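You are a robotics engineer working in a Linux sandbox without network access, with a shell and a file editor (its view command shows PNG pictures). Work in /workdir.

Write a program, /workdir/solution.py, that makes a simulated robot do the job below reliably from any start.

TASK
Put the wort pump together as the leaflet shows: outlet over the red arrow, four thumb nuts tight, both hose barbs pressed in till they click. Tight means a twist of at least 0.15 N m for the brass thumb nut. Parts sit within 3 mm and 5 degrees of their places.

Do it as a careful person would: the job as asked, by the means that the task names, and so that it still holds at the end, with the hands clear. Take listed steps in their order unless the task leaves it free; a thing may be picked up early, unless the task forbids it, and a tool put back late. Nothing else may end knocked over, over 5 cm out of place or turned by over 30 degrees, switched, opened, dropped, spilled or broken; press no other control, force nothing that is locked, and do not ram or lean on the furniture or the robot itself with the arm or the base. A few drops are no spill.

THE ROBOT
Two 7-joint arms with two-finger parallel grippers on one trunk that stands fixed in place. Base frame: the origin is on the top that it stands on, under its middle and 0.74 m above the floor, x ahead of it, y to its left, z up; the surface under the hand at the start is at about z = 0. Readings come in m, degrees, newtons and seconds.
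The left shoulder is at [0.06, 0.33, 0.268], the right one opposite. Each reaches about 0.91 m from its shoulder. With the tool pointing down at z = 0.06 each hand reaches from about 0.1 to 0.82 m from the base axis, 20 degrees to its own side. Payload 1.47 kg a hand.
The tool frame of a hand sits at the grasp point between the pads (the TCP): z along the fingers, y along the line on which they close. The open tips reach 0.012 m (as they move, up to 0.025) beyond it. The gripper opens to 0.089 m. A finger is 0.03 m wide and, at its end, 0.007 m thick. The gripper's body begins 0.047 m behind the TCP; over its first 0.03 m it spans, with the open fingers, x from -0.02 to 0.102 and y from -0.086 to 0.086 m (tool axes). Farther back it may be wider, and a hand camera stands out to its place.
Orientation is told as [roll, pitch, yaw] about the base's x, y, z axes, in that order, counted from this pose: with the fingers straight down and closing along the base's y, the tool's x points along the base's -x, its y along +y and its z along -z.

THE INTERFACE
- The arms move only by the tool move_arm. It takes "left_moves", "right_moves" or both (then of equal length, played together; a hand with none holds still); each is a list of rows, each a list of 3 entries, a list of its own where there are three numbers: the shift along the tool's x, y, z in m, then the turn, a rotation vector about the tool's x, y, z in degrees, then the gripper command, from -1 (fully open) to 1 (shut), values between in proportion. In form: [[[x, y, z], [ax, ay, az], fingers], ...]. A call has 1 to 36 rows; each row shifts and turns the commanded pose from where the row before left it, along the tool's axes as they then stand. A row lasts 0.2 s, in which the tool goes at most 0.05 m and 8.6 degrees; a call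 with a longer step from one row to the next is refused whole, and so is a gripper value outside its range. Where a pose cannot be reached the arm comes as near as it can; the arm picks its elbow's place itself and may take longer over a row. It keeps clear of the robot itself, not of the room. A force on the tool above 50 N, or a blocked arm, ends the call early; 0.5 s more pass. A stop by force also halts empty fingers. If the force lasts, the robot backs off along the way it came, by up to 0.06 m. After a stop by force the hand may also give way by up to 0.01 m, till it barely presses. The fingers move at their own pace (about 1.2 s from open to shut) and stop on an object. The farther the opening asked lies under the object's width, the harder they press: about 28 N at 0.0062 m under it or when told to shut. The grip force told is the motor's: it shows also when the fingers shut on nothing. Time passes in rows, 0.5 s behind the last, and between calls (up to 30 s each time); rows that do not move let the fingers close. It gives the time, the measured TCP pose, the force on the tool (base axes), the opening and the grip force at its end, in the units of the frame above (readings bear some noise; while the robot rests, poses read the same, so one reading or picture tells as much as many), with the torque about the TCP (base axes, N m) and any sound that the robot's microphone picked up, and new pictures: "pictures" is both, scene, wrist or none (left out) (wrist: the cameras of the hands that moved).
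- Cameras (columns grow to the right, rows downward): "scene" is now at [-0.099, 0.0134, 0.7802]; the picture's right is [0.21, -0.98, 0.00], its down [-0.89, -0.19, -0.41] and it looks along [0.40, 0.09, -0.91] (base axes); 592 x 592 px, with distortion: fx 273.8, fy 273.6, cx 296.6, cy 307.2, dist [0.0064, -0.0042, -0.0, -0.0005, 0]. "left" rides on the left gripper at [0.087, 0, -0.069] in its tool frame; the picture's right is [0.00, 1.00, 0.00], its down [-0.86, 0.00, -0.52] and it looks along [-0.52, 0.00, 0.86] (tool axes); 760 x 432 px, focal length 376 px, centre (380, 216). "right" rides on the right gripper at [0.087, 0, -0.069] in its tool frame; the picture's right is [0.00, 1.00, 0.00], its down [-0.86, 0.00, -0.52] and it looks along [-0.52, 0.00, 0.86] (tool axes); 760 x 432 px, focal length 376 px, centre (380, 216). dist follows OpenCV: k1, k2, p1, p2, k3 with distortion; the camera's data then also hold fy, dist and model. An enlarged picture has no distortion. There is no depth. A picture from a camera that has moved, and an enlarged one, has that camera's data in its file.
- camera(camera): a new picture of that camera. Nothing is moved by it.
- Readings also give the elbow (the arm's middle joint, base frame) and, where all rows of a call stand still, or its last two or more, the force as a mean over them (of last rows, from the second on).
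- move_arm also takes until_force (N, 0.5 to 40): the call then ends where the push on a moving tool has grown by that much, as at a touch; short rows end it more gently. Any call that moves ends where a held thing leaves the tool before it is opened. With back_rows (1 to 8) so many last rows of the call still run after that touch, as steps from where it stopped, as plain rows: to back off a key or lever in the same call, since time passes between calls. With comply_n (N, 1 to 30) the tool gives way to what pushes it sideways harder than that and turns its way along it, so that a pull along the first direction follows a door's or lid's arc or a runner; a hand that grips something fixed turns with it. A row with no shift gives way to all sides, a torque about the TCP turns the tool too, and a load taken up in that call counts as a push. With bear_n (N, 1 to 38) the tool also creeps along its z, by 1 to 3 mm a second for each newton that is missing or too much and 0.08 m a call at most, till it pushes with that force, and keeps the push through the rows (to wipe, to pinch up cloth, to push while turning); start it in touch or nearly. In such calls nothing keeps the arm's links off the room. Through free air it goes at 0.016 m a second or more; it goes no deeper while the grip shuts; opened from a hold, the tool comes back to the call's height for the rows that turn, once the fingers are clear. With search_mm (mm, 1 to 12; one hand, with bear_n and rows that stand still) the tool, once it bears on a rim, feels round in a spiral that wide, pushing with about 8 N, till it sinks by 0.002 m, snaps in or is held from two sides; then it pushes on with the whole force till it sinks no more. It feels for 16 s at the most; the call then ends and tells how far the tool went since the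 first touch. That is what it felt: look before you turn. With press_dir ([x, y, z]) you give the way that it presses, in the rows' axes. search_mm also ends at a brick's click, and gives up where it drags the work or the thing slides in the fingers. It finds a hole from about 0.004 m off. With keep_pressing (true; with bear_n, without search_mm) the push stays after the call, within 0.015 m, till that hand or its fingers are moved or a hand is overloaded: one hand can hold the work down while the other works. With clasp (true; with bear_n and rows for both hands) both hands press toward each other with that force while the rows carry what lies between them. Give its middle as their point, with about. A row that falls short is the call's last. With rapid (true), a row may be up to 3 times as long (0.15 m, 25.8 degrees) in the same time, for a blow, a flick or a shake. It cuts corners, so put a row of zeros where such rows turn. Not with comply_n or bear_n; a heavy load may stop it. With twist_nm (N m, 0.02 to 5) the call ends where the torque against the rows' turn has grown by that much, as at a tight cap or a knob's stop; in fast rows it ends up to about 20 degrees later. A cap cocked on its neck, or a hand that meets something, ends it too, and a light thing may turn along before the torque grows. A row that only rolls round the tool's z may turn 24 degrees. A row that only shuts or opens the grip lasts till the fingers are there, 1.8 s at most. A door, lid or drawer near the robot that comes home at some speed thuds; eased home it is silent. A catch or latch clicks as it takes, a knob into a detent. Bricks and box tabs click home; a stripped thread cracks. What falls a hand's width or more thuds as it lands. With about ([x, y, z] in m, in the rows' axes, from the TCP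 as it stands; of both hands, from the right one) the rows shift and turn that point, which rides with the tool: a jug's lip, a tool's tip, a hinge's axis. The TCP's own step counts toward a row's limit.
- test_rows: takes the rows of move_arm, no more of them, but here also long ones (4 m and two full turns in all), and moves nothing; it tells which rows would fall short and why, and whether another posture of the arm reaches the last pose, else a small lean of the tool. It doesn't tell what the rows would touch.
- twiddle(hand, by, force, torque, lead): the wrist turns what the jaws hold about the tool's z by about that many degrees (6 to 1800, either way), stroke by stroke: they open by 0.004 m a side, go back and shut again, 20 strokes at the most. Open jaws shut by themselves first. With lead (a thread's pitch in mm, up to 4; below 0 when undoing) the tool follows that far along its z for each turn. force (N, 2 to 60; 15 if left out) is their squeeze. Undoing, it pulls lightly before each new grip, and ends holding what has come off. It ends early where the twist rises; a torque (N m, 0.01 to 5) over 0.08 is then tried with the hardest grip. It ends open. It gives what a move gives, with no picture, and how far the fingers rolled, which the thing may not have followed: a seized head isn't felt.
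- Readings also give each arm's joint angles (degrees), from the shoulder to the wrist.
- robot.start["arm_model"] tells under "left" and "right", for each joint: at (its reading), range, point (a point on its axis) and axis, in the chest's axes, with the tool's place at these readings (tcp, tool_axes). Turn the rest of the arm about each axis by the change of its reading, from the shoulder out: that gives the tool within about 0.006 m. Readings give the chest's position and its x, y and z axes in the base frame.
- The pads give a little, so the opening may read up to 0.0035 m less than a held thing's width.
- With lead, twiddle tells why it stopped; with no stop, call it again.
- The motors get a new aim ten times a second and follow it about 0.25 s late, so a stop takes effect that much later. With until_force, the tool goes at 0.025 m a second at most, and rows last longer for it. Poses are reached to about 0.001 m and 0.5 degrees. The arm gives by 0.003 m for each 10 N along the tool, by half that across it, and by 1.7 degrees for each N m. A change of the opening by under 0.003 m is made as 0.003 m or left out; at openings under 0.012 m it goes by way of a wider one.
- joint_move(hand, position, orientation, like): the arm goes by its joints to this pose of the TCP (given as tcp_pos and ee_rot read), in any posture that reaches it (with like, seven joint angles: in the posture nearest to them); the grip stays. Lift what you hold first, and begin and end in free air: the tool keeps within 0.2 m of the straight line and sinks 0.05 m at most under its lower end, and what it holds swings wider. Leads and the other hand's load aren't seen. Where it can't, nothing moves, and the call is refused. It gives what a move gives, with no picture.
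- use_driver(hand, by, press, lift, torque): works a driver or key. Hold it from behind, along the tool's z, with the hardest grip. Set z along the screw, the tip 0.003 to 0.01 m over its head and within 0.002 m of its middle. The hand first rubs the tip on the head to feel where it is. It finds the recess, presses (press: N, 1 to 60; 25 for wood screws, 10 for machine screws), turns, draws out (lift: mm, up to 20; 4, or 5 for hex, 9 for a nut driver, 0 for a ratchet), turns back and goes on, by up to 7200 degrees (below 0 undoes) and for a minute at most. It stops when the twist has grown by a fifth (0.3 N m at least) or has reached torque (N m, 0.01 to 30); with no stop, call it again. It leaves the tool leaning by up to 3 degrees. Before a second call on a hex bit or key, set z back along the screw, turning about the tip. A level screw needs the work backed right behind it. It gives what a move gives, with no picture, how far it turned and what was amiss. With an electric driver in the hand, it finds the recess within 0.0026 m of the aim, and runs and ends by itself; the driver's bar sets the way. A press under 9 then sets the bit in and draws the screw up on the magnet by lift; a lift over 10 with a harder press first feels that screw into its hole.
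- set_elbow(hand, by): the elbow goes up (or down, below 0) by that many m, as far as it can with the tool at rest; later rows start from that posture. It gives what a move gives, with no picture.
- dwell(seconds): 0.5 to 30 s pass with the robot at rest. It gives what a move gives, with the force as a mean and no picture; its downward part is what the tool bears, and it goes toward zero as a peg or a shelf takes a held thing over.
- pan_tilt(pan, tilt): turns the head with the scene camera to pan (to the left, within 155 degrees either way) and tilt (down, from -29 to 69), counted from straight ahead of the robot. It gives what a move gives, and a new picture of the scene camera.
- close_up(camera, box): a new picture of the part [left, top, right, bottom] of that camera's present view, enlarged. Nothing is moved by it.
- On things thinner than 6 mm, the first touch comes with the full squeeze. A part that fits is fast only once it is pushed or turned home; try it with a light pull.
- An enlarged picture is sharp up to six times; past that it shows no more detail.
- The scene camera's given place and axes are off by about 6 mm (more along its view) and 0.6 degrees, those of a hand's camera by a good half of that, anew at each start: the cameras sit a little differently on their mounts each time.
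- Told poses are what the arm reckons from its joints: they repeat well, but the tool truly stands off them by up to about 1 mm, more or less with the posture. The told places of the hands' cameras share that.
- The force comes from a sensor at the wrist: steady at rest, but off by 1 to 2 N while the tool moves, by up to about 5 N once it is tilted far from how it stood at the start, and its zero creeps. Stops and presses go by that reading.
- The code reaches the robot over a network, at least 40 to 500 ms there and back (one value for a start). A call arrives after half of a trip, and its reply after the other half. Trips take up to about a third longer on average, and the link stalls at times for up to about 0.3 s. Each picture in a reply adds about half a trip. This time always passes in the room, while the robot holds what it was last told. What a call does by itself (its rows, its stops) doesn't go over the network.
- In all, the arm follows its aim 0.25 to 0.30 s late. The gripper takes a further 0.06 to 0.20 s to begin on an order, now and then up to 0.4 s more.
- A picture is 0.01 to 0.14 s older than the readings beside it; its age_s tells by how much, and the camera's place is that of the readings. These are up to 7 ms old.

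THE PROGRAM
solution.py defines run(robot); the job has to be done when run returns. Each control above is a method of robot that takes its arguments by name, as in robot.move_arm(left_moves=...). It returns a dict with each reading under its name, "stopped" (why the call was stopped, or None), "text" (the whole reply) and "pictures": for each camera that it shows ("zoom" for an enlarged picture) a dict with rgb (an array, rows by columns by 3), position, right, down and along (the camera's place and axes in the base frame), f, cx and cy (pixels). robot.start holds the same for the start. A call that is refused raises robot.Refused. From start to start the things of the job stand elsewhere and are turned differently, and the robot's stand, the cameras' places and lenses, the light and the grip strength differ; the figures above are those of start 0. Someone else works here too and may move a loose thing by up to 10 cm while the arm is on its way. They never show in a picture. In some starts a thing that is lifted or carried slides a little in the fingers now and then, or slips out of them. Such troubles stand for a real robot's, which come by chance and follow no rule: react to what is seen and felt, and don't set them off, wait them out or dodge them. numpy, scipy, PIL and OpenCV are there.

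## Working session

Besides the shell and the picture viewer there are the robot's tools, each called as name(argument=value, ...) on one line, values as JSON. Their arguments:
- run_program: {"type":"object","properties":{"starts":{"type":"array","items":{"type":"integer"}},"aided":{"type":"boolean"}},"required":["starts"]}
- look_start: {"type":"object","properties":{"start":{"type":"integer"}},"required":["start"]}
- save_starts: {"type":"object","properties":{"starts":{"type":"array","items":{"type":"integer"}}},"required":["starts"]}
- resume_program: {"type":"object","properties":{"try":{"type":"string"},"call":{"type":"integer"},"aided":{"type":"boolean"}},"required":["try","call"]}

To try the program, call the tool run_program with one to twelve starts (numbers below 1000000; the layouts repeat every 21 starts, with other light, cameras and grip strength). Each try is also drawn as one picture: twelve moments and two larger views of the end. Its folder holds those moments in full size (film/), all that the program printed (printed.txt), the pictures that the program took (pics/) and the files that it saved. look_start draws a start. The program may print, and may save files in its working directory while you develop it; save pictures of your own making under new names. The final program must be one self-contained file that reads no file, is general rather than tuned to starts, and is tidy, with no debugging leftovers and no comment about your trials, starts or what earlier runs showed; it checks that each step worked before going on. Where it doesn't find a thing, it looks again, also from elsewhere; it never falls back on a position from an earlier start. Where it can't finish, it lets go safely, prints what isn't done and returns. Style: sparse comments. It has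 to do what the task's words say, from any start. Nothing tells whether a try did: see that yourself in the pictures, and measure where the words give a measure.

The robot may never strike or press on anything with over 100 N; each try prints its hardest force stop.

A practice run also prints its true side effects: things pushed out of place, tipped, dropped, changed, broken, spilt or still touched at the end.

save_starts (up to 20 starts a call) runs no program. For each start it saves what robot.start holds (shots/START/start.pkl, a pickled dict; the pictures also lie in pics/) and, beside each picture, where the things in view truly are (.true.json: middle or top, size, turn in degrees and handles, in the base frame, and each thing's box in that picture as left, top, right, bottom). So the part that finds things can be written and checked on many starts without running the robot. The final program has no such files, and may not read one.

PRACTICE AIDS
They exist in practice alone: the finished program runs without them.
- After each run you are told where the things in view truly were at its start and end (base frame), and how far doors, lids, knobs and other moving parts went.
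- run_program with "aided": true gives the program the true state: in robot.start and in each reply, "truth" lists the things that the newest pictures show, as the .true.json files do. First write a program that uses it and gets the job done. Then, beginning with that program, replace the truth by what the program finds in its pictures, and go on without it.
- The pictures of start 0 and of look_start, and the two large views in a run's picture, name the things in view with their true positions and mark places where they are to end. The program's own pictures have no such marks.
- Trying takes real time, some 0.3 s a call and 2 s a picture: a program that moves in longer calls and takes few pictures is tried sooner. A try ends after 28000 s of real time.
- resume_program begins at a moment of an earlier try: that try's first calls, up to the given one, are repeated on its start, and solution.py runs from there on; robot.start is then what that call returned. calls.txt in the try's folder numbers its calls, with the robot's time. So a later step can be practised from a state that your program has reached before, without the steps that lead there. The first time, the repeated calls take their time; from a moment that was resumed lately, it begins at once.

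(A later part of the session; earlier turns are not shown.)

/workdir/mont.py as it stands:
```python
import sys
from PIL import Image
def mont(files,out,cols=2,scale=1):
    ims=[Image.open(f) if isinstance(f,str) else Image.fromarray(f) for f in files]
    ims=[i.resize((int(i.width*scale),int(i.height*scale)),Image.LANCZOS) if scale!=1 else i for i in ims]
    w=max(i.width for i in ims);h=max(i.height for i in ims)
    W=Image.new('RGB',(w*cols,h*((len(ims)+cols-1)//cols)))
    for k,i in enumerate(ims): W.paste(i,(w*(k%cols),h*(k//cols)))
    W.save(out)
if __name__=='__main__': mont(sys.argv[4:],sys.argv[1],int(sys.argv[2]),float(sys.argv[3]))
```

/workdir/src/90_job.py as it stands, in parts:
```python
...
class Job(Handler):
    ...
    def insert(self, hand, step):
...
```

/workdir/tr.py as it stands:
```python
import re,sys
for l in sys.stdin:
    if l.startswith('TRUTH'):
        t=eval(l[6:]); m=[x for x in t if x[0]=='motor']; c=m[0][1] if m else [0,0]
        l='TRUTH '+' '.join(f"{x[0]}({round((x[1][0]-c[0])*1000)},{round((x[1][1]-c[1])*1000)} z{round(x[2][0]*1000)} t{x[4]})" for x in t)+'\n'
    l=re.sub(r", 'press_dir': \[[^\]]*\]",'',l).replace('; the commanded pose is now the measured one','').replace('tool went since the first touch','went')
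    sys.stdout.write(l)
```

run_program(starts=[118,120,106,114,138,139,140,141,142,143,144,145], aided=true)

```text
start 118: the program ran to its end; ended at 743 s after 447 calls; force stops 0; side effects: none; picture: runs/033_start118/film.png
truly, at the start (base frame, m): pump motor middle [0.347, 0.031, 0.065], turned -16.0 degrees; pump housing middle [0.52, 0.115, 0.025], turned -168.0 degrees; ceramic shaft middle [0.123, -0.195, 0.028], turned -141.0 degrees; thrust washer middle [0.089, -0.152, 0.039], turned -141.0 degrees; impeller middle [0.164, 0.192, 0.012], turned 4.0 degrees; thrust washer middle [0.054, -0.109, 0.039], turned -141.0 degrees; housing seal middle [0.156, -0.059, 0.039], turned -141.0 degrees; pump cover middle [0.726, 0.179, 0.014], turned -140.0 degrees; stud sleeve middle [0.537, 0.328, 0.009], turned 60.0 degrees; stud sleeve middle [0.566, 0.287, 0.009], turned -26.0 degrees; stud sleeve middle [0.442, 0.206, 0.009], turned 132.0 degrees; stud sleeve middle [0.47, 0.246, 0.009], turned 28.0 degrees; brass thumb nut middle [0.312, 0.219, 0.008], turned 72.0 degrees; brass thumb nut middle [0.237, 0.267, 0.008], turned -73.0 degrees; brass thumb nut middle [0.294, -0.154, 0.008], turned -104.0 degrees; brass thumb nut middle [0.22, 0.148, 0.008], turned 8.0 degrees
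truly, at the end (base frame, m): pump motor middle [0.347, 0.031, 0.065], turned -16.0 degrees; pump housing middle [0.361, 0.028, 0.091], turned -16.0 degrees; ceramic shaft middle [0.347, 0.032, 0.093], turned -82.0 degrees; thrust washer middle [0.347, 0.032, 0.108], turned -145.0 degrees; pump cover middle [0.345, 0.032, 0.132], turned 164.0 degrees; stud sleeve middle [0.389, 0.055, 0.103], turned -171.0 degrees; stud sleeve middle [0.369, -0.01, 0.103], turned -62.0 degrees; brass thumb nut middle [0.312, 0.219, 0.008], turned 72.0 degrees; brass thumb nut middle [0.237, 0.267, 0.008], turned -73.0 degrees; brass thumb nut middle [0.294, -0.154, 0.008], turned -104.0 degrees; brass thumb nut middle [0.22, 0.148, 0.008], turned 8.0 degrees; blue hose barb middle [0.232, -0.226, 0.011], turned -11.0 degrees; red hose barb middle [0.03, -0.213, 0.011], turned 14.0 degrees; pump parts board middle [0.143, -0.108, 0.021], turned -141.0 degrees; leaflet middle [0.552, -0.118, 0.133], turned -135.0 degrees
Trying again: the jaws did not close on the sleeve.
Trying again: the cover is not on its seat.
Trying again: the pump is not where it was.
Trying again: the pump is not where it was.
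Trying again: the pump is not where it was.
Trying again: the pump is not where it was.
Trying again: the pump is not where it was.
Trying again: the pump is not where it was.
Trying again: the pump is not where it was.
ERR at 10

start 120: the program ran to its end; ended at 1487 s after 636 calls; force stops 0; side effects: none; picture: runs/033_start120/film.png
truly, at the start (base frame, m): pump motor middle [0.307, -0.067, 0.065], turned -96.0 degrees; pump housing middle [0.394, 0.22, 0.025], turned 150.0 degrees; ceramic shaft middle [0.501, -0.416, 0.028], turned -91.0 degrees; thrust washer middle [0.446, -0.416, 0.039], turned -91.0 degrees; impeller middle [0.499, 0.062, 0.012], turned 14.0 degrees; thrust washer middle [0.391, -0.415, 0.039], turned -91.0 degrees; housing seal middle [0.417, -0.306, 0.039], turned -91.0 degrees; pump cover middle [0.553, 0.209, 0.014], turned -90.0 degrees; stud sleeve middle [0.129, 0.059, 0.009], turned -37.0 degrees; stud sleeve middle [0.493, -0.075, 0.009], turned -73.0 degrees; brass thumb nut middle [0.543, -0.524, 0.008], turned 131.0 degrees; brass thumb nut middle [0.25, -0.227, 0.008], turned 163.0 degrees; blue hose barb middle [0.341, -0.348, 0.011], turned 122.0 degrees; red hose barb middle [0.457, -0.517, 0.011], turned 45.0 degrees; pump parts board middle [0.446, -0.346, 0.021], turned -91.0 degrees; leaflet middle [0.657, -0.128, 0.133], turned -91.0 degrees
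truly, at the end (base frame, m): pump motor middle [0.307, -0.067, 0.065], turned -96.0 degrees; pump housing middle [0.306, -0.082, 0.091], turned -96.0 degrees; pump cover middle [0.307, -0.067, 0.126], turned -96.0 degrees; stud sleeve middle [0.27, -0.097, 0.103], turned 33.0 degrees; stud sleeve middle [0.337, -0.104, 0.103], turned -51.0 degrees; brass thumb nut middle [0.269, -0.097, 0.128], turned -130.0 degrees; brass thumb nut middle [0.344, -0.037, 0.128], turned -121.0 degrees; brass thumb nut middle [0.276, -0.03, 0.128], turned -99.0 degrees; brass thumb nut middle [0.337, -0.105, 0.128], turned 116.0 degrees; blue hose barb middle [0.546, -0.251, 0.011], turned 164.0 degrees; red hose barb middle [0.457, -0.517, 0.011], turned 45.0 degrees; leaflet middle [0.657, -0.128, 0.133], turned -91.0 degrees; pump parts board middle [0.446, -0.346, 0.021], turned -91.0 degrees
Trying again: the housing has left the left hand.
Trying again: the blue barb has left the left hand.
Trying again: no way to take the blue barb.
Trying again: no way to take the blue barb.
Trying again: no way to take the blue barb.
Trying again: no way to take the blue barb.
Trying again: no way to take the blue barb.
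Trying again: no way to take the blue barb.
Trying again: no way to take the blue barb.
ERR at 15

start 106: the program ran to its end; ended at 1107 s after 655 calls; force stops 0; side effects: none; picture: runs/033_start106/film.png
truly, at the start (base frame, m): pump motor middle [0.264, 0.145, 0.065], turned -137.0 degrees; pump housing middle [0.49, 0.215, 0.025], turned -101.0 degrees; ceramic shaft middle [0.16, -0.139, 0.028], turned -134.0 degrees; thrust washer middle [0.12, -0.101, 0.039], turned -134.0 degrees; impeller middle [0.286, 0.365, 0.012], turned 160.0 degrees; thrust washer middle [0.08, -0.063, 0.039], turned -134.0 degrees; housing seal middle [0.175, -0.001, 0.039], turned -134.0 degrees; pump cover middle [0.516, 0.447, 0.014], turned -148.0 degrees; stud sleeve middle [0.152, 0.16, 0.009], turned 114.0 degrees; stud sleeve middle [0.413, 0.116, 0.009], turned -86.0 degrees; stud sleeve middle [0.357, 0.493, 0.009], turned -169.0 degrees; stud sleeve middle [0.656, 0.388, 0.009], turned -171.0 degrees; brass thumb nut middle [0.113, 0.129, 0.008], turned 6.0 degrees; brass thumb nut middle [0.274, -0.201, 0.008], turned 145.0 degrees; brass thumb nut middle [0.001, -0.157, 0.008], turned -6.0 degrees; brass thumb nut middle [0.026, 0.109, 0.008], turned -31.0 degrees
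truly, at the end (base frame, m): pump motor middle [0.264, 0.145, 0.065], turned -137.0 degrees; pump housing middle [0.254, 0.135, 0.091], turned -137.0 degrees; pump cover middle [0.265, 0.145, 0.126], turned 133.0 degrees; stud sleeve middle [0.313, 0.144, 0.103], turned 64.0 degrees; stud sleeve middle [0.263, 0.097, 0.103], turned -116.0 degrees; brass thumb nut middle [0.266, 0.193, 0.128], turned -56.0 degrees; brass thumb nut middle [0.263, 0.097, 0.128], turned 176.0 degrees; brass thumb nut middle [0.312, 0.143, 0.128], turned -59.0 degrees; brass thumb nut middle [0.216, 0.146, 0.128], turned 63.0 degrees; blue hose barb middle [0.265, 0.145, 0.151], turned 46.0 degrees; red hose barb middle [0.22, 0.103, 0.127], turned -108.0 degrees

start 114: the program ran to its end; ended at 373 s after 202 calls; force stops 0; side effects: none; picture: runs/033_start114/film.png
truly, at the start (base frame, m): pump motor middle [0.281, -0.061, 0.065], turned -27.0 degrees; pump housing middle [0.463, -0.133, 0.025], turned -106.0 degrees; ceramic shaft middle [0.454, -0.462, 0.028], turned -92.0 degrees; thrust washer middle [0.399, -0.459, 0.039], turned -92.0 degrees; impeller middle [0.327, 0.081, 0.012], turned -124.0 degrees; thrust washer middle [0.344, -0.457, 0.039], turned -92.0 degrees; housing seal middle [0.374, -0.348, 0.039], turned -92.0 degrees; pump cover middle [0.364, 0.321, 0.014], turned 14.0 degrees; stud sleeve middle [0.27, -0.257, 0.009], turned -114.0 degrees; stud sleeve middle [0.399, 0.227, 0.009], turned 135.0 degrees; stud sleeve middle [0.544, 0.157, 0.009], turned -71.0 degrees; stud sleeve middle [0.141, 0.127, 0.009], turned 109.0 degrees; brass thumb nut middle [0.134, -0.16, 0.008], turned -179.0 degrees; brass thumb nut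 middle [0.207, -0.233, 0.008], turned 42.0 degrees; brass thumb nut middle [0.414, -0.233, 0.008], turned -52.0 degrees; brass thumb nut middle [0.275, -0.514, 0.008], turned 167.0 degrees
truly, at the end (base frame, m): pump motor middle [0.281, -0.061, 0.065], turned -27.0 degrees; pump housing middle [0.295, -0.068, 0.091], turned -28.0 degrees; ceramic shaft middle [0.282, -0.06, 0.093], turned 29.0 degrees; impeller middle [0.282, -0.061, 0.095], turned -107.0 degrees; thrust washer middle [0.344, -0.457, 0.039], turned -92.0 degrees; housing seal middle [0.374, -0.348, 0.039], turned -92.0 degrees; pump cover middle [0.364, 0.321, 0.014], turned 14.0 degrees; stud sleeve middle [0.27, -0.257, 0.009], turned -114.0 degrees; stud sleeve middle [0.399, 0.227, 0.009], turned 135.0 degrees; stud sleeve middle [0.544, 0.157, 0.009], turned -71.0 degrees; stud sleeve middle [0.141, 0.127, 0.009], turned 109.0 degrees; brass thumb nut middle [0.134, -0.16, 0.008], turned -179.0 degrees; brass thumb nut middle [0.207, -0.233, 0.008], turned 42.0 degrees; brass thumb nut middle [0.414, -0.233, 0.008], turned -52.0 degrees; brass thumb nut middle [0.275, -0.514, 0.008], turned 167.0 degrees; red hose barb middle [0.412, -0.541, 0.011], turned 93.0 degrees
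Trying again: the impeller is not on its seat.
Trying again: no way to take the impeller.
Trying again: no way to take the impeller.
Trying again: no way to take the impeller.
Trying again: no way to take the impeller.
Trying again: no way to take the impeller.
Trying again: no way to take the impeller.
Trying again: no way to take the impeller.
ERR at 3

start 138: the program ran to its end; ended at 1423 s after 683 calls; force stops 0; side effects: none; picture: runs/033_start138/film.png
truly, at the start (base frame, m): pump motor middle [0.266, 0.118, 0.065], turned 143.0 degrees; pump housing middle [0.471, 0.167, 0.025], turned -165.0 degrees; ceramic shaft middle [0.127, -0.216, 0.028], turned -133.0 degrees; thrust washer middle [0.086, -0.179, 0.039], turned -133.0 degrees; impeller middle [0.712, 0.076, 0.012], turned -173.0 degrees; thrust washer middle [0.046, -0.142, 0.039], turned -133.0 degrees; housing seal middle [0.139, -0.078, 0.039], turned -133.0 degrees; pump cover middle [0.516, 0.345, 0.014], turned -118.0 degrees; stud sleeve middle [0.287, 0.24, 0.009], turned 75.0 degrees; stud sleeve middle [0.413, 0.049, 0.009], turned 145.0 degrees; stud sleeve middle [0.373, 0.377, 0.009], turned -154.0 degrees; stud sleeve middle [0.32, 0.282, 0.009], turned -31.0 degrees; brass thumb nut middle [0.226, 0.011, 0.008], turned -125.0 degrees; brass thumb nut middle [0.198, -0.242, 0.008], turned 39.0 degrees; brass thumb nut middle [0.097, 0.088, 0.008], turned -145.0 degrees; blue hose barb middle [0.178, 0.206, 0.011], turned 96.0 degrees
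truly, at the end (base frame, m): pump motor middle [0.266, 0.118, 0.065], turned 143.0 degrees; pump housing middle [0.254, 0.128, 0.091], turned 143.0 degrees; pump cover middle [0.267, 0.119, 0.126], turned -127.0 degrees; stud sleeve middle [0.219, 0.112, 0.103], turned 151.0 degrees; stud sleeve middle [0.273, 0.071, 0.103], turned 155.0 degrees; stud sleeve middle [0.259, 0.166, 0.103], turned 23.0 degrees; brass thumb nut middle [0.218, 0.111, 0.128], turned -130.0 degrees; brass thumb nut middle [0.273, 0.071, 0.128], turned -45.0 degrees; brass thumb nut middle [0.259, 0.166, 0.128], turned -54.0 degrees; brass thumb nut middle [0.314, 0.125, 0.128], turned 148.0 degrees; blue hose barb middle [0.267, 0.119, 0.151], turned 4.0 degrees; red hose barb middle [0.216, 0.156, 0.127], turned -173.0 degrees
Trying again: the jaws did not close on the sleeve.

start 139: the program ran to its end; ended at 1190 s after 715 calls; force stops 0; side effects: none; picture: runs/033_start139/film.png
truly, at the start (base frame, m): pump motor middle [0.347, 0.031, 0.065], turned -16.0 degrees; pump housing middle [0.52, 0.115, 0.025], turned -168.0 degrees; thrust washer middle [0.089, -0.152, 0.039], turned -141.0 degrees; impeller middle [0.164, 0.192, 0.012], turned 4.0 degrees; thrust washer middle [0.054, -0.109, 0.039], turned -141.0 degrees; housing seal middle [0.156, -0.059, 0.039], turned -141.0 degrees; pump cover middle [0.726, 0.179, 0.014], turned -140.0 degrees; stud sleeve middle [0.537, 0.328, 0.009], turned 60.0 degrees; stud sleeve middle [0.566, 0.287, 0.009], turned -26.0 degrees; stud sleeve middle [0.442, 0.206, 0.009], turned 132.0 degrees; stud sleeve middle [0.47, 0.246, 0.009], turned 28.0 degrees; brass thumb nut middle [0.312, 0.219, 0.008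], turned 72.0 degrees; brass thumb nut middle [0.237, 0.267, 0.008], turned -73.0 degrees; brass thumb nut middle [0.294, -0.154, 0.008], turned -104.0 degrees; brass thumb nut middle [0.22, 0.148, 0.008], turned 8.0 degrees; blue hose barb middle [0.232, -0.226, 0.011], turned -11.0 degrees
truly, at the end (base frame, m): pump motor middle [0.347, 0.031, 0.065], turned -16.0 degrees; pump housing middle [0.361, 0.027, 0.091], turned -16.0 degrees; pump cover middle [0.347, 0.03, 0.126], turned 164.0 degrees; stud sleeve middle [0.324, 0.074, 0.103], turned 5.0 degrees; stud sleeve middle [0.389, 0.055, 0.103], turned -171.0 degrees; stud sleeve middle [0.305, 0.008, 0.103], turned 10.0 degrees; brass thumb nut middle [0.37, -0.011, 0.128], turned -10.0 degrees; brass thumb nut middle [0.324, 0.073, 0.128], turned -84.0 degrees; brass thumb nut middle [0.389, 0.054, 0.128], turned -101.0 degrees; brass thumb nut middle [0.305, 0.008, 0.128], turned -8.0 degrees; blue hose barb middle [0.347, 0.03, 0.151], turned -166.0 degrees; red hose barb middle [0.407, 0.014, 0.127], turned -5.0 degrees
Trying again: the pump is not where it was.
Trying again: the pump is not where it was.
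Trying again: the pump is not where it was.
Trying again: the pump is not where it was.

start 140: the program ran to its end; ended at 1232 s after 694 calls; force stops 0; side effects: none; picture: runs/033_start140/film.png
truly, at the start (base frame, m): pump motor middle [0.35, 0.116, 0.065], turned -93.0 degrees; pump housing middle [0.481, 0.495, 0.025], turned -83.0 degrees; ceramic shaft middle [0.49, -0.257, 0.028], turned -90.0 degrees; thrust washer middle [0.435, -0.258, 0.039], turned -90.0 degrees; impeller middle [0.212, 0.188, 0.012], turned -38.0 degrees; thrust washer middle [0.38, -0.258, 0.039], turned -90.0 degrees; housing seal middle [0.404, -0.148, 0.039], turned -90.0 degrees; pump cover middle [0.316, 0.386, 0.014], turned -33.0 degrees; stud sleeve middle [0.434, 0.239, 0.009], turned -59.0 degrees; stud sleeve middle [0.318, 0.268, 0.009], turned 154.0 degrees; stud sleeve middle [0.44, 0.064, 0.009], turned 100.0 degrees; brass thumb nut middle [0.365, -0.342, 0.008], turned 75.0 degrees; brass thumb nut middle [0.294, -0.111, 0.008], turned -36.0 degrees; brass thumb nut middle [0.349, -0.038, 0.008], turned -120.0 degrees; brass thumb nut middle [0.312, -0.305, 0.008], turned 87.0 degrees; blue hose barb middle [0.238, -0.088, 0.011], turned -44.0 degrees
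truly, at the end (base frame, m): pump motor middle [0.35, 0.116, 0.065], turned -93.0 degrees; pump housing middle [0.349, 0.102, 0.091], turned -92.0 degrees; pump cover middle [0.35, 0.117, 0.126], turned -93.0 degrees; brass thumb nut middle [0.385, 0.149, 0.128], turned 167.0 degrees; brass thumb nut middle [0.317, 0.152, 0.128], turned 15.0 degrees; brass thumb nut middle [0.382, 0.081, 0.128], turned -175.0 degrees; brass thumb nut middle [0.314, 0.084, 0.128], turned 5.0 degrees; blue hose barb middle [0.35, 0.117, 0.151], turned -145.0 degrees; red hose barb middle [0.347, 0.054, 0.127], turned -160.0 degrees
Trying again: the housing has left the left hand.
Trying again: the jaws did not close on the housing.

start 141: the program ran to its end; ended at 1209 s after 682 calls; force stops 0; side effects: none; picture: runs/033_start141/film.png
truly, at the start (base frame, m): pump motor middle [0.307, -0.067, 0.065], turned -96.0 degrees; pump housing middle [0.393, 0.22, 0.025], turned 150.0 degrees; ceramic shaft middle [0.501, -0.416, 0.028], turned -91.0 degrees; thrust washer middle [0.446, -0.416, 0.039], turned -91.0 degrees; impeller middle [0.499, 0.062, 0.012], turned 14.0 degrees; thrust washer middle [0.391, -0.415, 0.039], turned -91.0 degrees; housing seal middle [0.417, -0.305, 0.039], turned -91.0 degrees; pump cover middle [0.553, 0.209, 0.014], turned -90.0 degrees; stud sleeve middle [0.129, 0.059, 0.009], turned -37.0 degrees; stud sleeve middle [0.493, -0.075, 0.009], turned -73.0 degrees; stud sleeve middle [0.095, -0.09, 0.009], turned -4.0 degrees; stud sleeve middle [0.179, -0.013, 0.009], turned 60.0 degrees; brass thumb nut middle [0.318, -0.585, 0.008], turned 92.0 degrees; brass thumb nut middle [0.322, -0.422, 0.008], turned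 135.0 degrees; brass thumb nut middle [0.543, -0.524, 0.008], turned 131.0 degrees; brass thumb nut middle [0.25, -0.227, 0.008], turned 163.0 degrees
truly, at the end (base frame, m): pump motor middle [0.307, -0.067, 0.065], turned -96.0 degrees; pump housing middle [0.306, -0.081, 0.091], turned -96.0 degrees; pump cover middle [0.307, -0.068, 0.126], turned -95.0 degrees; stud sleeve middle [0.27, -0.098, 0.103], turned 18.0 degrees; stud sleeve middle [0.338, -0.104, 0.103], turned -34.0 degrees; stud sleeve middle [0.344, -0.036, 0.103], turned 35.0 degrees; brass thumb nut middle [0.27, -0.098, 0.128], turned 5.0 degrees; brass thumb nut middle [0.344, -0.037, 0.128], turned 119.0 degrees; brass thumb nut middle [0.276, -0.03, 0.128], turned 178.0 degrees; brass thumb nut middle [0.337, -0.104, 0.128], turned 144.0 degrees; blue hose barb middle [0.307, -0.068, 0.151], turned -32.0 degrees; red hose barb middle [0.301, -0.129, 0.127], turned -80.0 degrees
Trying again: the jaws did not close on the housing.

start 142: the program ran to its end; ended at 1204 s after 683 calls; force stops 0; side effects: none; picture: runs/033_start142/film.png
truly, at the start (base frame, m): pump motor middle [0.37, 0.183, 0.065], turned -70.0 degrees; pump housing middle [0.433, 0.424, 0.025], turned 56.0 degrees; ceramic shaft middle [0.48, -0.104, 0.028], turned -79.0 degrees; thrust washer middle [0.426, -0.115, 0.039], turned -79.0 degrees; thrust washer middle [0.372, -0.125, 0.039], turned -79.0 degrees; housing seal middle [0.377, -0.012, 0.039], turned -79.0 degrees; pump cover middle [0.496, 0.656, 0.014], turned 140.0 degrees; stud sleeve middle [0.172, 0.042, 0.009], turned 21.0 degrees; stud sleeve middle [0.615, 0.43, 0.009], turned 154.0 degrees; stud sleeve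 middle [0.196, 0.164, 0.009], turned 85.0 degrees; brass thumb nut middle [0.178, 0.23, 0.008], turned 105.0 degrees; brass thumb nut middle [0.443, -0.254, 0.008], turned -25.0 degrees; brass thumb nut middle [0.129, -0.139, 0.008], turned 167.0 degrees; blue hose barb middle [0.415, -0.174, 0.011], turned -41.0 degrees; red hose barb middle [0.247, 0.1, 0.011], turned -59.0 degrees; pump parts board middle [0.414, -0.046, 0.021], turned -79.0 degrees
truly, at the end (base frame, m): pump motor middle [0.37, 0.183, 0.065], turned -70.0 degrees; pump housing middle [0.375, 0.168, 0.091], turned -70.0 degrees; pump cover middle [0.371, 0.182, 0.126], turned 110.0 degrees; brass thumb nut middle [0.39, 0.226, 0.128], turned 130.0 degrees; brass thumb nut middle [0.35, 0.139, 0.128], turned 45.0 degrees; brass thumb nut middle [0.327, 0.203, 0.128], turned -33.0 degrees; brass thumb nut middle [0.414, 0.163, 0.128], turned 126.0 degrees; blue hose barb middle [0.371, 0.182, 0.151], turned -148.0 degrees; red hose barb middle [0.391, 0.124, 0.127], turned -25.0 degrees
Trying again: the right camera's views of the motor do not agree.

start 143: the program ran to its end; ended at 1242 s after 608 calls; force stops 0; side effects: none; picture: runs/033_start143/film.png
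truly, at the start (base frame, m): pump motor middle [0.405, -0.119, 0.065], turned 110.0 degrees; pump housing middle [0.422, 0.064, 0.025], turned -89.0 degrees; ceramic shaft middle [0.466, -0.429, 0.028], turned -100.0 degrees; thrust washer middle [0.411, -0.42, 0.039], turned -100.0 degrees; impeller middle [0.253, 0.043, 0.012], turned 132.0 degrees; thrust washer middle [0.357, -0.411, 0.039], turned -100.0 degrees; housing seal middle [0.4, -0.306, 0.039], turned -100.0 degrees; pump cover middle [0.507, 0.265, 0.014], turned 3.0 degrees; stud sleeve middle [0.519, -0.038, 0.009], turned 86.0 degrees; stud sleeve middle [0.162, -0.031, 0.009], turned 128.0 degrees; stud sleeve middle [0.429, 0.3, 0.009], turned -133.0 degrees; stud sleeve middle [0.428, 0.159, 0.009], turned -124.0 degrees; brass thumb nut middle [0.2, -0.082, 0.008], turned 89.0 degrees; brass thumb nut middle [0.268, -0.122, 0.008], turned -154.0 degrees; red hose barb middle [0.328, -0.276, 0.011], turned -144.0 degrees; pump parts board middle [0.423, -0.351, 0.021], turned -100.0 degrees
truly, at the end (base frame, m): pump motor middle [0.405, -0.119, 0.065], turned 110.0 degrees; pump housing middle [0.4, -0.105, 0.091], turned 110.0 degrees; pump cover middle [0.404, -0.119, 0.126], turned -70.0 degrees; stud sleeve middle [0.361, -0.098, 0.103], turned 105.0 degrees; stud sleeve middle [0.384, -0.162, 0.103], turned 112.0 degrees; brass thumb nut middle [0.448, -0.139, 0.128], turned 62.0 degrees; brass thumb nut middle [0.361, -0.098, 0.128], turned -176.0 degrees; brass thumb nut middle [0.384, -0.162, 0.128], turned -114.0 degrees; brass thumb nut middle [0.425, -0.075, 0.128], turned -80.0 degrees; blue hose barb middle [0.404, -0.119, 0.151], turned 169.0 degrees; red hose barb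 middle [0.384, -0.06, 0.127], turned 80.0 degrees
Trying again: the jaws did not close on the housing.

start 144: the program ran to its end; ended at 1160 s after 688 calls; force stops 0; side effects: none; picture: runs/033_start144/film.png
truly, at the start (base frame, m): pump motor middle [0.216, 0.134, 0.065], turned -66.0 degrees; pump housing middle [0.52, 0.148, 0.025], turned 32.0 degrees; ceramic shaft middle [0.147, -0.226, 0.028], turned -138.0 degrees; thrust washer middle [0.111, -0.185, 0.039], turned -138.0 degrees; impeller middle [0.335, 0.358, 0.012], turned 79.0 degrees; thrust washer middle [0.074, -0.144, 0.039], turned -138.0 degrees; housing seal middle [0.172, -0.089, 0.039], turned -138.0 degrees; pump cover middle [0.688, 0.194, 0.014], turned 17.0 degrees; stud sleeve middle [0.444, 0.019, 0.009], turned 20.0 degrees; stud sleeve middle [0.42, 0.35, 0.009], turned 162.0 degrees; stud sleeve middle [0.428, -0.012, 0.009], turned -144.0 degrees; stud sleeve middle [0.309, 0.027, 0.009], turned 37.0 degrees; brass thumb nut middle [0.373, 0.273, 0.008], turned 35.0 degrees; brass thumb nut middle [-0.06, -0.138, 0.008], turned 10.0 degrees; brass thumb nut middle [0.352, -0.107, 0.008], turned -151.0 degrees; brass thumb nut middle [0.196, -0.323, 0.008], turned 87.0 degrees
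truly, at the end (base frame, m): pump motor middle [0.216, 0.134, 0.065], turned -66.0 degrees; pump housing middle [0.223, 0.121, 0.091], turned -66.0 degrees; pump cover middle [0.216, 0.134, 0.126], turned -65.0 degrees; stud sleeve middle [0.199, 0.089, 0.103], turned 140.0 degrees; stud sleeve middle [0.234, 0.179, 0.103], turned -122.0 degrees; stud sleeve middle [0.261, 0.116, 0.103], turned 30.0 degrees; brass thumb nut middle [0.261, 0.117, 0.128], turned -65.0 degrees; brass thumb nut middle [0.199, 0.089, 0.128], turned -32.0 degrees; brass thumb nut middle [0.171, 0.152, 0.128], turned -89.0 degrees; brass thumb nut middle [0.234, 0.179, 0.128], turned 17.0 degrees; blue hose barb middle [0.216, 0.134, 0.151], turned -153.0 degrees; red hose barb middle [0.242, 0.078, 0.127], turned -21.0 degrees
Trying again: the jaws did not close on the cover.

start 145: the program ran to its end; ended at 912 s after 508 calls; force stops 0; side effects: wp nut2 is still touched; picture: runs/033_start145/film.png
truly, at the start (base frame, m): pump motor middle [0.248, 0.145, 0.065], turned 34.0 degrees; pump housing middle [0.432, 0.109, 0.025], turned -50.0 degrees; thrust washer middle [0.105, -0.17, 0.039], turned -140.0 degrees; impeller middle [0.525, 0.213, 0.012], turned -146.0 degrees; thrust washer middle [0.07, -0.127, 0.039], turned -140.0 degrees; housing seal middle [0.17, -0.076, 0.039], turned -140.0 degrees; pump cover middle [0.654, 0.315, 0.014], turned 36.0 degrees; stud sleeve middle [0.31, 0.303, 0.009], turned -34.0 degrees; stud sleeve middle [0.512, 0.355, 0.009], turned 91.0 degrees; stud sleeve middle [0.421, 0.249, 0.009], turned 19.0 degrees; stud sleeve middle [0.507, 0.137, 0.009], turned -146.0 degrees; brass thumb nut middle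 [0.184, 0.263, 0.008], turned 93.0 degrees; brass thumb nut middle [0.387, 0.009, 0.008], turned 84.0 degrees; brass thumb nut middle [-0.012, -0.173, 0.008], turned -159.0 degrees; brass thumb nut middle [0.114, 0.01, 0.008], turned 27.0 degrees; blue hose barb middle [0.344, -0.113, 0.011], turned 22.0 degrees
truly, at the end (base frame, m): pump motor middle [0.248, 0.145, 0.065], turned 34.0 degrees; brass thumb nut middle [-0.012, -0.173, 0.076], turned -158.0 degrees; blue hose barb middle [0.344, -0.113, 0.011], turned 22.0 degrees; red hose barb middle [0.461, 0.005, 0.011], turned 40.0 degrees; pump parts board middle [0.159, -0.125, 0.021], turned -140.0 degrees; blue trial flask middle [-0.191, -0.573, 0.05], turned -135.0 degrees
Trying again: the sleeve is no longer there.
Trying again: no free way for the right arm.
Trying again: no free way for the right arm.
Trying again: no free way for the right arm.
Trying again: no free way for the right arm.
Trying again: no free way for the right arm.
Trying again: no free way for the right arm.
Trying again: no free way for the right arm.
Trying again: no free way for the right arm.
ERR at 14
```

```bash
cd /workdir
cat /tmp/s.sh; n=$(grep -n "=== step 10" runs/033_start118/out.txt | cut -d: -f1); sed -n "$n,\$p" runs/033_start118/out.txt | cut -c1-200 | head -90
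```

```text
#!/bin/bash
# s.sh RUN from to [width]
sed -n $2,$3p /workdir/runs/$1/out.txt | sed 's/\(left\|right\) joints allow[^/]*//; s/the force on the tool changed by as much as was asked; the commanded pose now lies on the row.s line, as far along as the tool got/FORCE/; s/ t[0-9.]* r[0-9]* / /; s/, .box.: [^}]*//; s/.until_force.: /uf/' | python /workdir/tr.py | grep -v "close_up\|camera {" | cut -c1-${4:-190}
=== step 10 cover real 1492
   309 close_up {'camera': 'left', 'box': [69, 0, 678, 346]} 
pump 0.62 0.53 [ 0.  -0.1  0. ] 0.02
   310 close_up {'camera': 'left', 'box': [288, 61, 459, 159]} 
shaft 0.68 [ 0.07 -0.26  0.  ]
plan cover [0.724 0.178 0.014] 0 left lean 0 merit 1.56 False
   311 joint l t498.9 r1503 [0.7071, 0.2457, 0.1335] [0.1, 0.0, 81.4] F [-0.3, -0.1, -0.4] w 0.0196 0.0  
   312 joint l t500.0 r1505 [0.7237, 0.1775, 0.1044] [0.2, -0.1, 81.5] F [-0.5, -0.5, -0.3] w 0.0196 0.1  
   313 camera {'camera': 'left'} 
   314 move_ l t502.9 r1512 [0.7235, 0.1781, 0.1045] [0.1, 0.0, 81.4] F [-0.2, -0.2, -0.3] w 0.0335 0.0  left joints allow a turn about the tool's z of: [100.0, -280.0]
   315 close_up {'camera': 'left', 'box': [73, 37, 666, 374]} 
measure cover 0.84 [0.7256 0.1792 0.    ] 39.4
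   316 move_ l t504.3 r1516 [0.7257, 0.1789, 0.0847] [-0.1, 0.1, 84.4] F [-0.1, -0.4, -0.3] w 0.0335 0.1  left joints allow a turn about the tool's z of: [100.0, -280.0]
   317 move_ l t506.2 r1519 [0.7253, 0.179, 0.054] [-0.1, 0.0, 84.3] F [-0.2, -0.5, 0.0] w 0.0335 0.1 {'until_force': 7} left joints allow a turn about the tool's z of: [100.0, -280.0]
   318 move_ l t507.9 r1522 [0.726, 0.179, 0.0365] [-0.1, 0.0, 84.3] F [-0.4, -0.4, -0.1] w 0.0335 0.0 {'until_force': 7} left joints allow a turn about the tool's z of: [100.0, -280.0]
   319 move_ l t509.2 r1525 [0.726, 0.179, 0.0368] [-0.1, 0.0, 84.3] F [-0.2, -0.2, -0.4] w 0.0232 27.8  left joints allow a turn about the tool's z of: [100.0, -280.0]
   320 move_ l t510.6 r1529 [0.7253, 0.1794, 0.0539] [0.0, 0.1, 84.3] F [0.0, -0.3, -1.7] w 0.0232 27.5 {'until_force': 14} left joints allow a turn about the tool's z of: [100.0, -280.0]
   321 move_ l t512.1 r1534 [0.7255, 0.1792, 0.1041] [-0.1, 0.1, 84.3] F [0.0, -0.2, -1.9] w 0.0232 27.6  left joints allow a turn about the tool's z of: [100.0, -280.0]
   322 move_ l t514.9 r1543 [0.6686, 0.2046, 0.2889] [-0.1, 0.1, 84.3] F [-0.2, -0.4, -1.4] w 0.0232 28.1  left joints allow a turn about the tool's z of: [100.0, -270.0]
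   323 move_ l t517.2 r1550 [0.5234, 0.0718, 0.273] [0.0, -0.5, 56.2] F [0.0, 0.0, -1.9] w 0.0232 28.2  left joints allow a turn about the tool's z of: [80.0, -270.0]
   324 joint l t518.2 r1554 [0.5245, 0.0721, 0.2737] [0.0, -0.4, 56.3] F [0.1, -0.3, -1.9] w 0.0232 27.7  
   325 move_ l t520.5 r1561 [0.3472, 0.0317, 0.2234] [-0.1, 0.2, 28.8] F [-0.1, -0.2, -2.0] w 0.0232 27.8  left joints allow a turn about the tool's z of: [70.0, -290.0]
   326 joint l t521.6 r1564 [0.3471, 0.0316, 0.2237] [0.0, 0.3, 28.8] F [0.0, -0.3, -2.1] w 0.0232 27.9  
   327 close_up {'camera': 'left', 'box': [0, 0, 760, 432]} 
in hand cover 0.9 0.9 shift [-0.   0.6 -0.5] [-0.1  0.4 -0.3] turn [ 0.  -0.  -0.1] [ 0.1 -0.  -0.1]
   328 close_up {'camera': 'left', 'box': [143, 44, 606, 307]} 
pump 0.45 0.61 [-0.3  0.4  1.4] 0.36
   329 move_ l t525.3 r1579 [0.3457, 0.0315, 0.1727] [0.0, -0.2, 28.9] F [-0.1, 0.1, -2.0] w 0.0232 28.1 {'until_force': 7} left joints allow a turn about the tool's z of: [70.0, -280.0]
   330 move_ l t527.8 r1595 [0.3464, 0.0312, 0.155] [0.4, -0.3, 28.8] F [0.2, -0.1, -1.9] w 0.0232 28.0 {'until_force': 6} left joints allow a turn about the tool's z of: [70.0, -280.0] / stopped in r
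lowered cover [0.3 0.2 5.2] drop 0.0
   331 move_ l t529.0 r1604 [0.3466, 0.0311, 0.1549] [0.2, -0.3, 28.6] F [-0.1, -0.2, -1.8] w 0.0232 28.3 {'until_force': 6} left joints allow a turn about the tool's z of: [70.0, -280.0] / stopped in
lowered cover [0.5 0.1 5.1] drop 0.0
   332 move_ l t536.6 r1678 [0.3444, 0.0307, 0.1543] [-0.6, -1.1, 28.7] F [1.2, -0.7, -2.1] w 0.0232 27.9 {'bear_n': 9, 'search_mm': 3, 'press_dir': [0.0066336797071586675, -0.0032343287792537885, 0.9
lowered cover [-1.7 -0.3  4.5] drop 0.0
   333 move_ l t537.5 r1684 [0.3446, 0.0308, 0.1569] [-0.6, -1.1, 28.7] F [0.4, -0.4, -2.2] w 0.0232 28.4  left joints allow a turn about the tool's z of: [70.0, -280.0]
   334 move_ l t538.6 r1692 [0.3465, 0.0302, 0.1574] [0.1, -0.6, 28.7] F [0.1, -0.1, -1.9] w 0.0232 28.1 {'until_force': 6} left joints allow a turn about the tool's z of: [70.0, -280.0]
   335 move_ l t539.9 r1700 [0.3461, 0.0304, 0.1555] [0.4, -0.6, 28.7] F [-0.4, -0.2, -1.9] w 0.0232 28.2 {'until_force': 6} left joints allow a turn about the tool's z of: [70.0, -280.0] / stopped in
lowered cover [ 0.  -0.6  5.7] drop 0.0
   336 move_ l t551.8 r1815 [0.3465, 0.0314, 0.1538] [0.5, -1.5, 28.7] F [-0.6, -0.4, -2.0] w 0.0232 27.6 {'bear_n': 9, 'search_mm': 3, 'press_dir': [0.0066336797071586675, -0.0032343287792537885, 0.9
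lowered cover [0.4 0.4 4. ] drop 0.0
   337 move_ l t553.1 r1827 [0.3468, 0.0311, 0.1537] [0.3, -1.1, 28.7] F [-0.6, -0.4, -0.3] w 0.0232 27.9 {'until_force': 6} left joints allow a turn about the tool's z of: [70.0, -280.0] / stopped in
lowered cover [0.7 0.1 3.9] drop 0.0
   338 move_ l t564.0 r1936 [0.3462, 0.0322, 0.1529] [-0.1, -2.0, 28.7] F [0.5, -0.6, -1.3] w 0.0232 28.0 {'bear_n': 9, 'search_mm': 3, 'press_dir': [0.0066336797071586675, -0.0032343287792537885, 0.9
lowered cover [0.1 1.2 3.1] drop 0.0
   339 move_ l t564.9 r1945 [0.3462, 0.0321, 0.1555] [-0.2, -1.9, 28.7] F [-0.3, -0.1, -2.0] w 0.0232 28.3  left joints allow a turn about the tool's z of: [70.0, -280.0]
   340 move_ l t566.0 r1955 [0.346, 0.031, 0.1559] [0.2, -0.4, 28.8] F [1.6, 0.8, -1.6] w 0.0232 28.1 {'until_force': 6} left joints allow a turn about the tool's z of: [70.0, -280.0]
   341 move_ l t567.4 r1966 [0.3459, 0.0309, 0.1546] [0.3, -0.3, 28.7] F [1.3, 0.0, -2.4] w 0.0232 27.8 {'until_force': 6} left joints allow a turn about the tool's z of: [70.0, -280.0] / stopped in r
lowered cover [-0.2 -0.1  4.8] drop 0.0
   342 move_ l t579.1 r2069 [0.3454, 0.0326, 0.1524] [-0.8, -0.6, 28.8] F [0.6, -1.1, -2.2] w 0.0232 28.0 {'bear_n': 9, 'search_mm': 3, 'press_dir': [0.0066336797071586675, -0.0032343287792537885, 0.9
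lowered cover [-0.7  1.6  2.6] drop 0.0
   343 move_ l t580.3 r2081 [0.3455, 0.0322, 0.1521] [-0.1, -0.6, 28.9] F [-0.2, -0.8, -1.9] w 0.0232 27.9 {'until_force': 6} left joints allow a turn about the tool's z of: [70.0, -280.0] / stopped i
lowered cover [-0.6  1.2  2.3] drop 0.0
   344 move_ l t581.4 r2086 [0.3456, 0.0322, 0.1522] [-0.1, -0.6, 28.9] F [-0.3, -0.3, -0.2] w 0.0288 0.1  left joints allow a turn about the tool's z of: [70.0, -280.0]
   345 move_ l t583.1 r2090 [0.3449, 0.033, 0.1919] [-0.2, -0.6, 28.9] F [-0.5, -0.3, 0.2] w 0.0288 0.1  left joints allow a turn about the tool's z of: [70.0, -280.0]
   346 move_ l t584.0 r2092 [0.3453, 0.0331, 0.2221] [-0.2, -0.6, 28.9] F [-0.2, -0.5, -0.2] w 0.0288 0.1  left joints allow a turn about the tool's z of: [70.0, -320.0]
   347 close_up {'camera': 'left', 'box': [143, 53, 601, 313]} 
pump 0.58 0.53 [ 0.3  0.4 -2.1] 0.41
confirm cover [0.57, 0.64, 0.68, 0.75, 0.77, 0.68, 0.49, 0.37, 0.36, 0.34, 0.27, 0.18]
   348 joint l t586.1 r2097 [0.3572, 0.0392, 0.1852] [0.1, 10.2, 30.0] F [-0.1, -0.3, 0.4] w 0.0288 0.0  
   349 close_up {'camera': 'left', 'box': [107, 69, 638, 371]} 
pump 0.56 0.71 [-1.  -1.1  0.9] 0.43
confirm cover [0.54, 0.61, 0.7, 0.76, 0.75, 0.71, 0.6, 0.47, 0.47, 0.47, 0.45, 0.4]
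   350 joint l t589.3 r2105 [0.2547, 0.382, 0.4554] [-0.2, 0.3, 78.8] F [-0.4, -0.4, -0.2] w 0.0288 0.0  
   351 joint r t593.0 r2112 [0.299, 0.0795, 0.2431] [-0.2, -15.1, -44.9] F [0.2, -0.3, 0.6] w 0.0452 0.0  
   352 close_up {'camera': 'right', 'box': [107, 65, 647, 372]} 
   353 joint r t595.5 r2118 [0.3926, 0.0795, 0.2428] [-0.3, -15.0, -135.0] F [0.2, -0.1, 0.4] w 0.0452 0.1  
   354 close_up {'camera': 'right', 'box': [108, 66, 648, 373]} 
   355 joint r t598.4 r2126 [0.3693, 0.0082, 0.2557] [0.0, -0.2, 134.9] F [0.2, 0.0, 0.6] w 0.0452 0.1  
   356 close_up {'camera': 'right', 'box': [105, 65, 647, 373]} 
located cover 0.95 0.88 [0.3463 0.0323 0.1316] 3 -158
SETBACK the cover is not on its seat 
   357 close_up {'camera': 'right', 'box': [180, 87, 572, 310]} 
pump 0.2 0.17 [-5.1  2.  -0.1] 0.35
SETBACK the pump is not where it was 
   358 joint l t610.4 r2160 [0.2613, 0.3294, 0.4553] [0.1, -0.3, 65.8] F [-0.4, -0.2, -0.2] w 0.0288 0.0  
   359 joint r t612.2 r2163 [0.2614, -0.3299, 0.4553] [-0.2, -0.3, 87.7] F [0.1, 0.0, 0.7] w 0.0452 0.1  
   360 pan_tilt {'pan': 10.587650256148793, 'tilt': 60} 
   361 close_up {'camera': 'scene', 'box': [242, 223, 397, 378]} 
resurvey 0.31 [ 0.001  0.001 -0.   ] 0.4
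   362 close_up {'camera': 'scene', 'box': [277, 304, 450, 477]} 
board again [0.    0.001 0.   ]
   363 close_up {'camera': 'scene', 'box': [218, 144, 359, 285]} 
   364 close_up {'camera': 'scene', 'box': [272, 202, 435, 365]} 
   365 close_up {'camera': 'scene', 'box': [346, 282, 540, 476]} 
   366 close_up {'camera': 'scene', 'box': [105, 187, 262, 344]} 
   367 close_up {'camera': 'scene', 'box': [146, 260, 331, 446]} 
   368 close_up {'camera': 'scene', 'box': [205, 366, 431, 592]} 
   369 joint r t628.4 r2216 [0.3338, 0.0292, 0.1847] [0.2, 9.9, -165.1] F [0.2, -0.6, 0.4] w 0.0452 0.1  
   370 close_up {'camera': 'right', 'box': [95, 52, 655, 371]} 
pump 0.18 0.13 [ 3.6  6.2 -0.5] 0.44
```

```bash
cd /workdir; for f in runs/03[03]_*/out.txt runs/02[89]_*/out.txt; do echo -n "$(echo $f | cut -c6-17): "; grep -B12 -m1 "^lowered cover" $f | grep "^pump" | tail -1 | sed 's/^pump [0-9.]* [0-9.]* //' | tr '\n' ' '; grep "^shaft" $f | tail -1 | tr '\n' ' '; grep "^lowered cover" $f | sed 's/lowered cover//; s/drop 0.0//' | tr -d '\n' | tr -s ' ' | cut -c1-110; echo; done; python - <<'E'
import sys; sys.path.insert(0,'/workdir')
from mont import mont
d='/workdir/runs/033_start118/ov/'
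import glob; print([f.split('/')[-1] for f in sorted(glob.glob(d+'3[0-5]*'))])
mont([d+'310_shaft.jpg',d+'328_pump.jpg',d+'349_confirm.jpg',d+'356_locate1.jpg'],'/tmp/m.png',2,0.9)
E
```

```text
030_start105: [-1.9 -1.4 -0.5] 0.55 shaft 0.78 0.57 [0.07 0.39 0.  ]  [ 0.1 -0.2 8.7] [ 0.3 -0.1 8.7] [0.4 0.5 0.6] 

030_start106: [ 0.9 -0.7 -0.3] 0.35 shaft 0.76 0.54 [ 0.38 -0.19  0.  ]  [ 0.3 -0.4 17.7] [-0.1 -0.2 8.6] [ 0. -0.3 8.5] [-1.3 -0.1 -0.1] 

030_start113: [-0.5 -0.1  0.9] 0.21 shaft 0.48 0.69 [-0.24  0.06  0.  ]  [ 0.3 -0.7 -1.3] 

030_start114: [-1.2  0.6 -1. ] 0.24 shaft 0.8 0.68 [-0.   -0.13  0.  ]  [ 0. -0.6 0.7] 

030_start115: [-0.9  0.4 -1.4] 0.17 shaft 0.49 0.62 [-0.04 -0.    0.  ]  [-0.3 0.4 1. ] 

030_start117: [ 0.2 -0.  -0.2] 0.06 shaft 0.49 0.64 [-0.47  0.19  0.  ]  [-0.5 -0.3 7.8] [-0.3 -0.5 7.5] [-0.7 -1.1 -0.9] 

030_start118: [0.2 0.3 0.4] 0.5 shaft 0.5 0.67 [ 0.12 -0.08 -0.  ]  [-0. 0.5 8.1] [0.2 0.5 8.2] [-1.6 0.9 -0.2] 

030_start120: [-0.2 -0.2  1.4] 0.24 shaft 0.48 0.62 [ 0.28 -0.04  0.  ]  [ 0.5 -0.2 -1. ] 

030_start121: [ 0.5 -0.6  1.2] 0.56 shaft 0.52 0.69 [ 0.02 -0.48  0.  ]  [-0.2 -0.2 8.3] [-0.1 -0.1 7.8] [-0.6 0.9 -0.7] 

030_start123: [ 1.   0.3 -0.2] 0.26 shaft 0.47 0.74 [ 0.57 -1.01  0.  ]  [ 0.1 -0.2 17.9] [ 0.1 -0.6 17.7] [-0.6 -0.4 7.8] [-0.5 -0.3 7.6] [-2.3 0.2 -0.9] 

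033_start106: [ 0.8 -0.3 -0.4] 0.29 shaft 0.72 [ 0.28  0.08 -0.  ]  [0.4 0.1 0.5] 

033_start114: shaft 0.86 [ 0.01  0.12 -0.  ] 
033_start118: [-0.3  0.4  1.4] 0.36 shaft 0.68 [ 0.07 -0.26  0.  ]  [0.3 0.2 5.2] [0.5 0.1 5.1] [-1.7 -0.3 4.5] [ 0. -0.6 5.7] [0.4 0.4 4. ] [0.7 0.1 3.9] [0.1 1.2 3.1] [-0.2 -0

033_start120: [-0.2 -0.5  0.2] 0.24 shaft 0.72 [ 0.16  0.   -0.  ]  [0.4 0.4 0.5] 

033_start138: [-0.1  0.4  0.3] 0.21 shaft 0.64 [-0.26  0.05  0.  ]  [-0.1 0. 6.6] [ 0.3 -0.5 -0.8] 

033_start139: [-1.2  0.8 -0.3] 0.33 shaft 0.67 [0.44 0.18 0.  ]  [ 0.7 -0. -0.3] 

033_start140: [ 0.3 -0.2 -0.1] 0.3 shaft 0.64 [-0.16 -0.3   0.  ]  [-0.3 0.1 -0.2] 

033_start141: [ 0.1  0.2 -0.8] 0.71 shaft 0.69 [2.06 0.63 0.  ]  [-0. 0.5 17.4] [-0. 0.2 8.3] [-0. -0.2 8.3] [-0.8 -0.6 -0.5] 

033_start142: [0.3 1.2 1.6] 0.4 shaft 0.72 [-1.75 -0.89  0.  ]  [ 1. -0.5 7.7] [ 0.9 -0.4 8. ] [-0. -0.1 -0.7] 

033_start143: [ 0.2 -0.6  0.5] 0.83 shaft 0.56 [0.4  0.01 0.  ]  [-0.1 0.8 7.3] [-0.5 -0.2 -0.7] 

033_start144: [-1.5 -0.6 -1.1] 0.82 shaft 0.69 [-0.05 -0.06  0.  ]  [-0.2 -0.3 8.6] [-0.2 -0.3 8.7] [-0.9 0.7 -0.1] 

033_start145: [-0.1 -1.9  0.2] 0.43 shaft 0.67 [-0.57  0.    0.  ]  [ 0.2 -0.1 7.8] [ 0.3 -0.1 7.8] [-0.1 0.9 -1.1] 

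028_start105: [-1.8  0.2 -1. ] 0.66 shaft 0.8 0.57 [ 0.03 -0.26  0.  ]  [-0.3 -0.1 0.8] 

028_start112: [1.4 0.3 1.2] 0.18 shaft 0.46 0.72 [-0.01  0.45  0.  ]  [ 0.2 -0.3 8.3] [ 0.2 -0.3 8.4] [-1.1 -0.1 -0.6] 

028_start115: [-0.2 -1.6  0.5] 0.41 shaft 0.43 0.77 [ 0.23 -0.16  0.  ]  [ 0.5 -0.4 -0.1] 

029_start112: [2.1 0.9 1.7] 0.17 shaft 0.47 0.72 [-0.4  -0.18  0.  ]  [-0.3 -0.4 5.9] [-0.1 -0.7 5.7] [-1.6 -0.4 -2.5] 

029_start115: [-0.5  1.  -1. ] 0.2 shaft 0.38 0.54 [ 0.45 -0.22  0.  ]  [0.3 0.2 9.3] [0.4 0.1 9.2] [-1.1 -0.6 0.4] 

029_start118: [-1.2 -0.5  0. ] 0.23 shaft 0.8 0.57 [0.48 0.31 0.  ]  [ 0.3 -0.2 -0. ] 

029_start119: [ 0.4  1.1 -0.6] 0.14 shaft 0.48 0.69 [-0.08 -0.01  0.  ]  [ 0.4 -0.3 9.8] [ 0.6 -0.1 9.9] [ 1. -1.8 1. ] 

029_start120: [-0.3  0.4 -0.3] 0.2 shaft 0.47 0.72 [ 0.09 -0.27 -0.  ]  [0.7 0. 0.4] 

029_start121: shaft 0.78 0.86 [-0.06 -0.28  0.  ] 
029_start122: [-0.8 -0.5 -0. ] 0.3 shaft 0.47 0.69 [0.22 0.05 0.  ]  [-0.6 0.4 0.2] 

029_start123: [-1.3  0.6  0.4] 0.52 shaft 0.47 0.74 [ 0.47 -0.06 -0.  ]  [-0.1 0.1 8.1] [-0.1 0.4 8.4] [-0.3 -0.9 -0.8] 

029_start124: [ 1.6 -0.5 -0.8] 0.33 shaft 0.79 0.62 [-0.32  0.04  0.  ]  [ 0.3 -0.4 17.6] [-0.2 -0.5 8.2] [-0.2 -0.6 8.4] [-0.7 -0.5 -0.5] 

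['300_pump.jpg', '308_confirm.jpg', '308_pump.jpg', '309_pump.jpg', '310_shaft.jpg', '315_measure.jpg', '327_load.jpg', '328_pump.jpg', '347_confirm.jpg', '347_pump.jpg', '349_confirm.jpg', '349_pump.jpg', '356_locate0.jpg', '356_locate1.jpg', '356_locate2.jpg', '357_pump.jpg']
```

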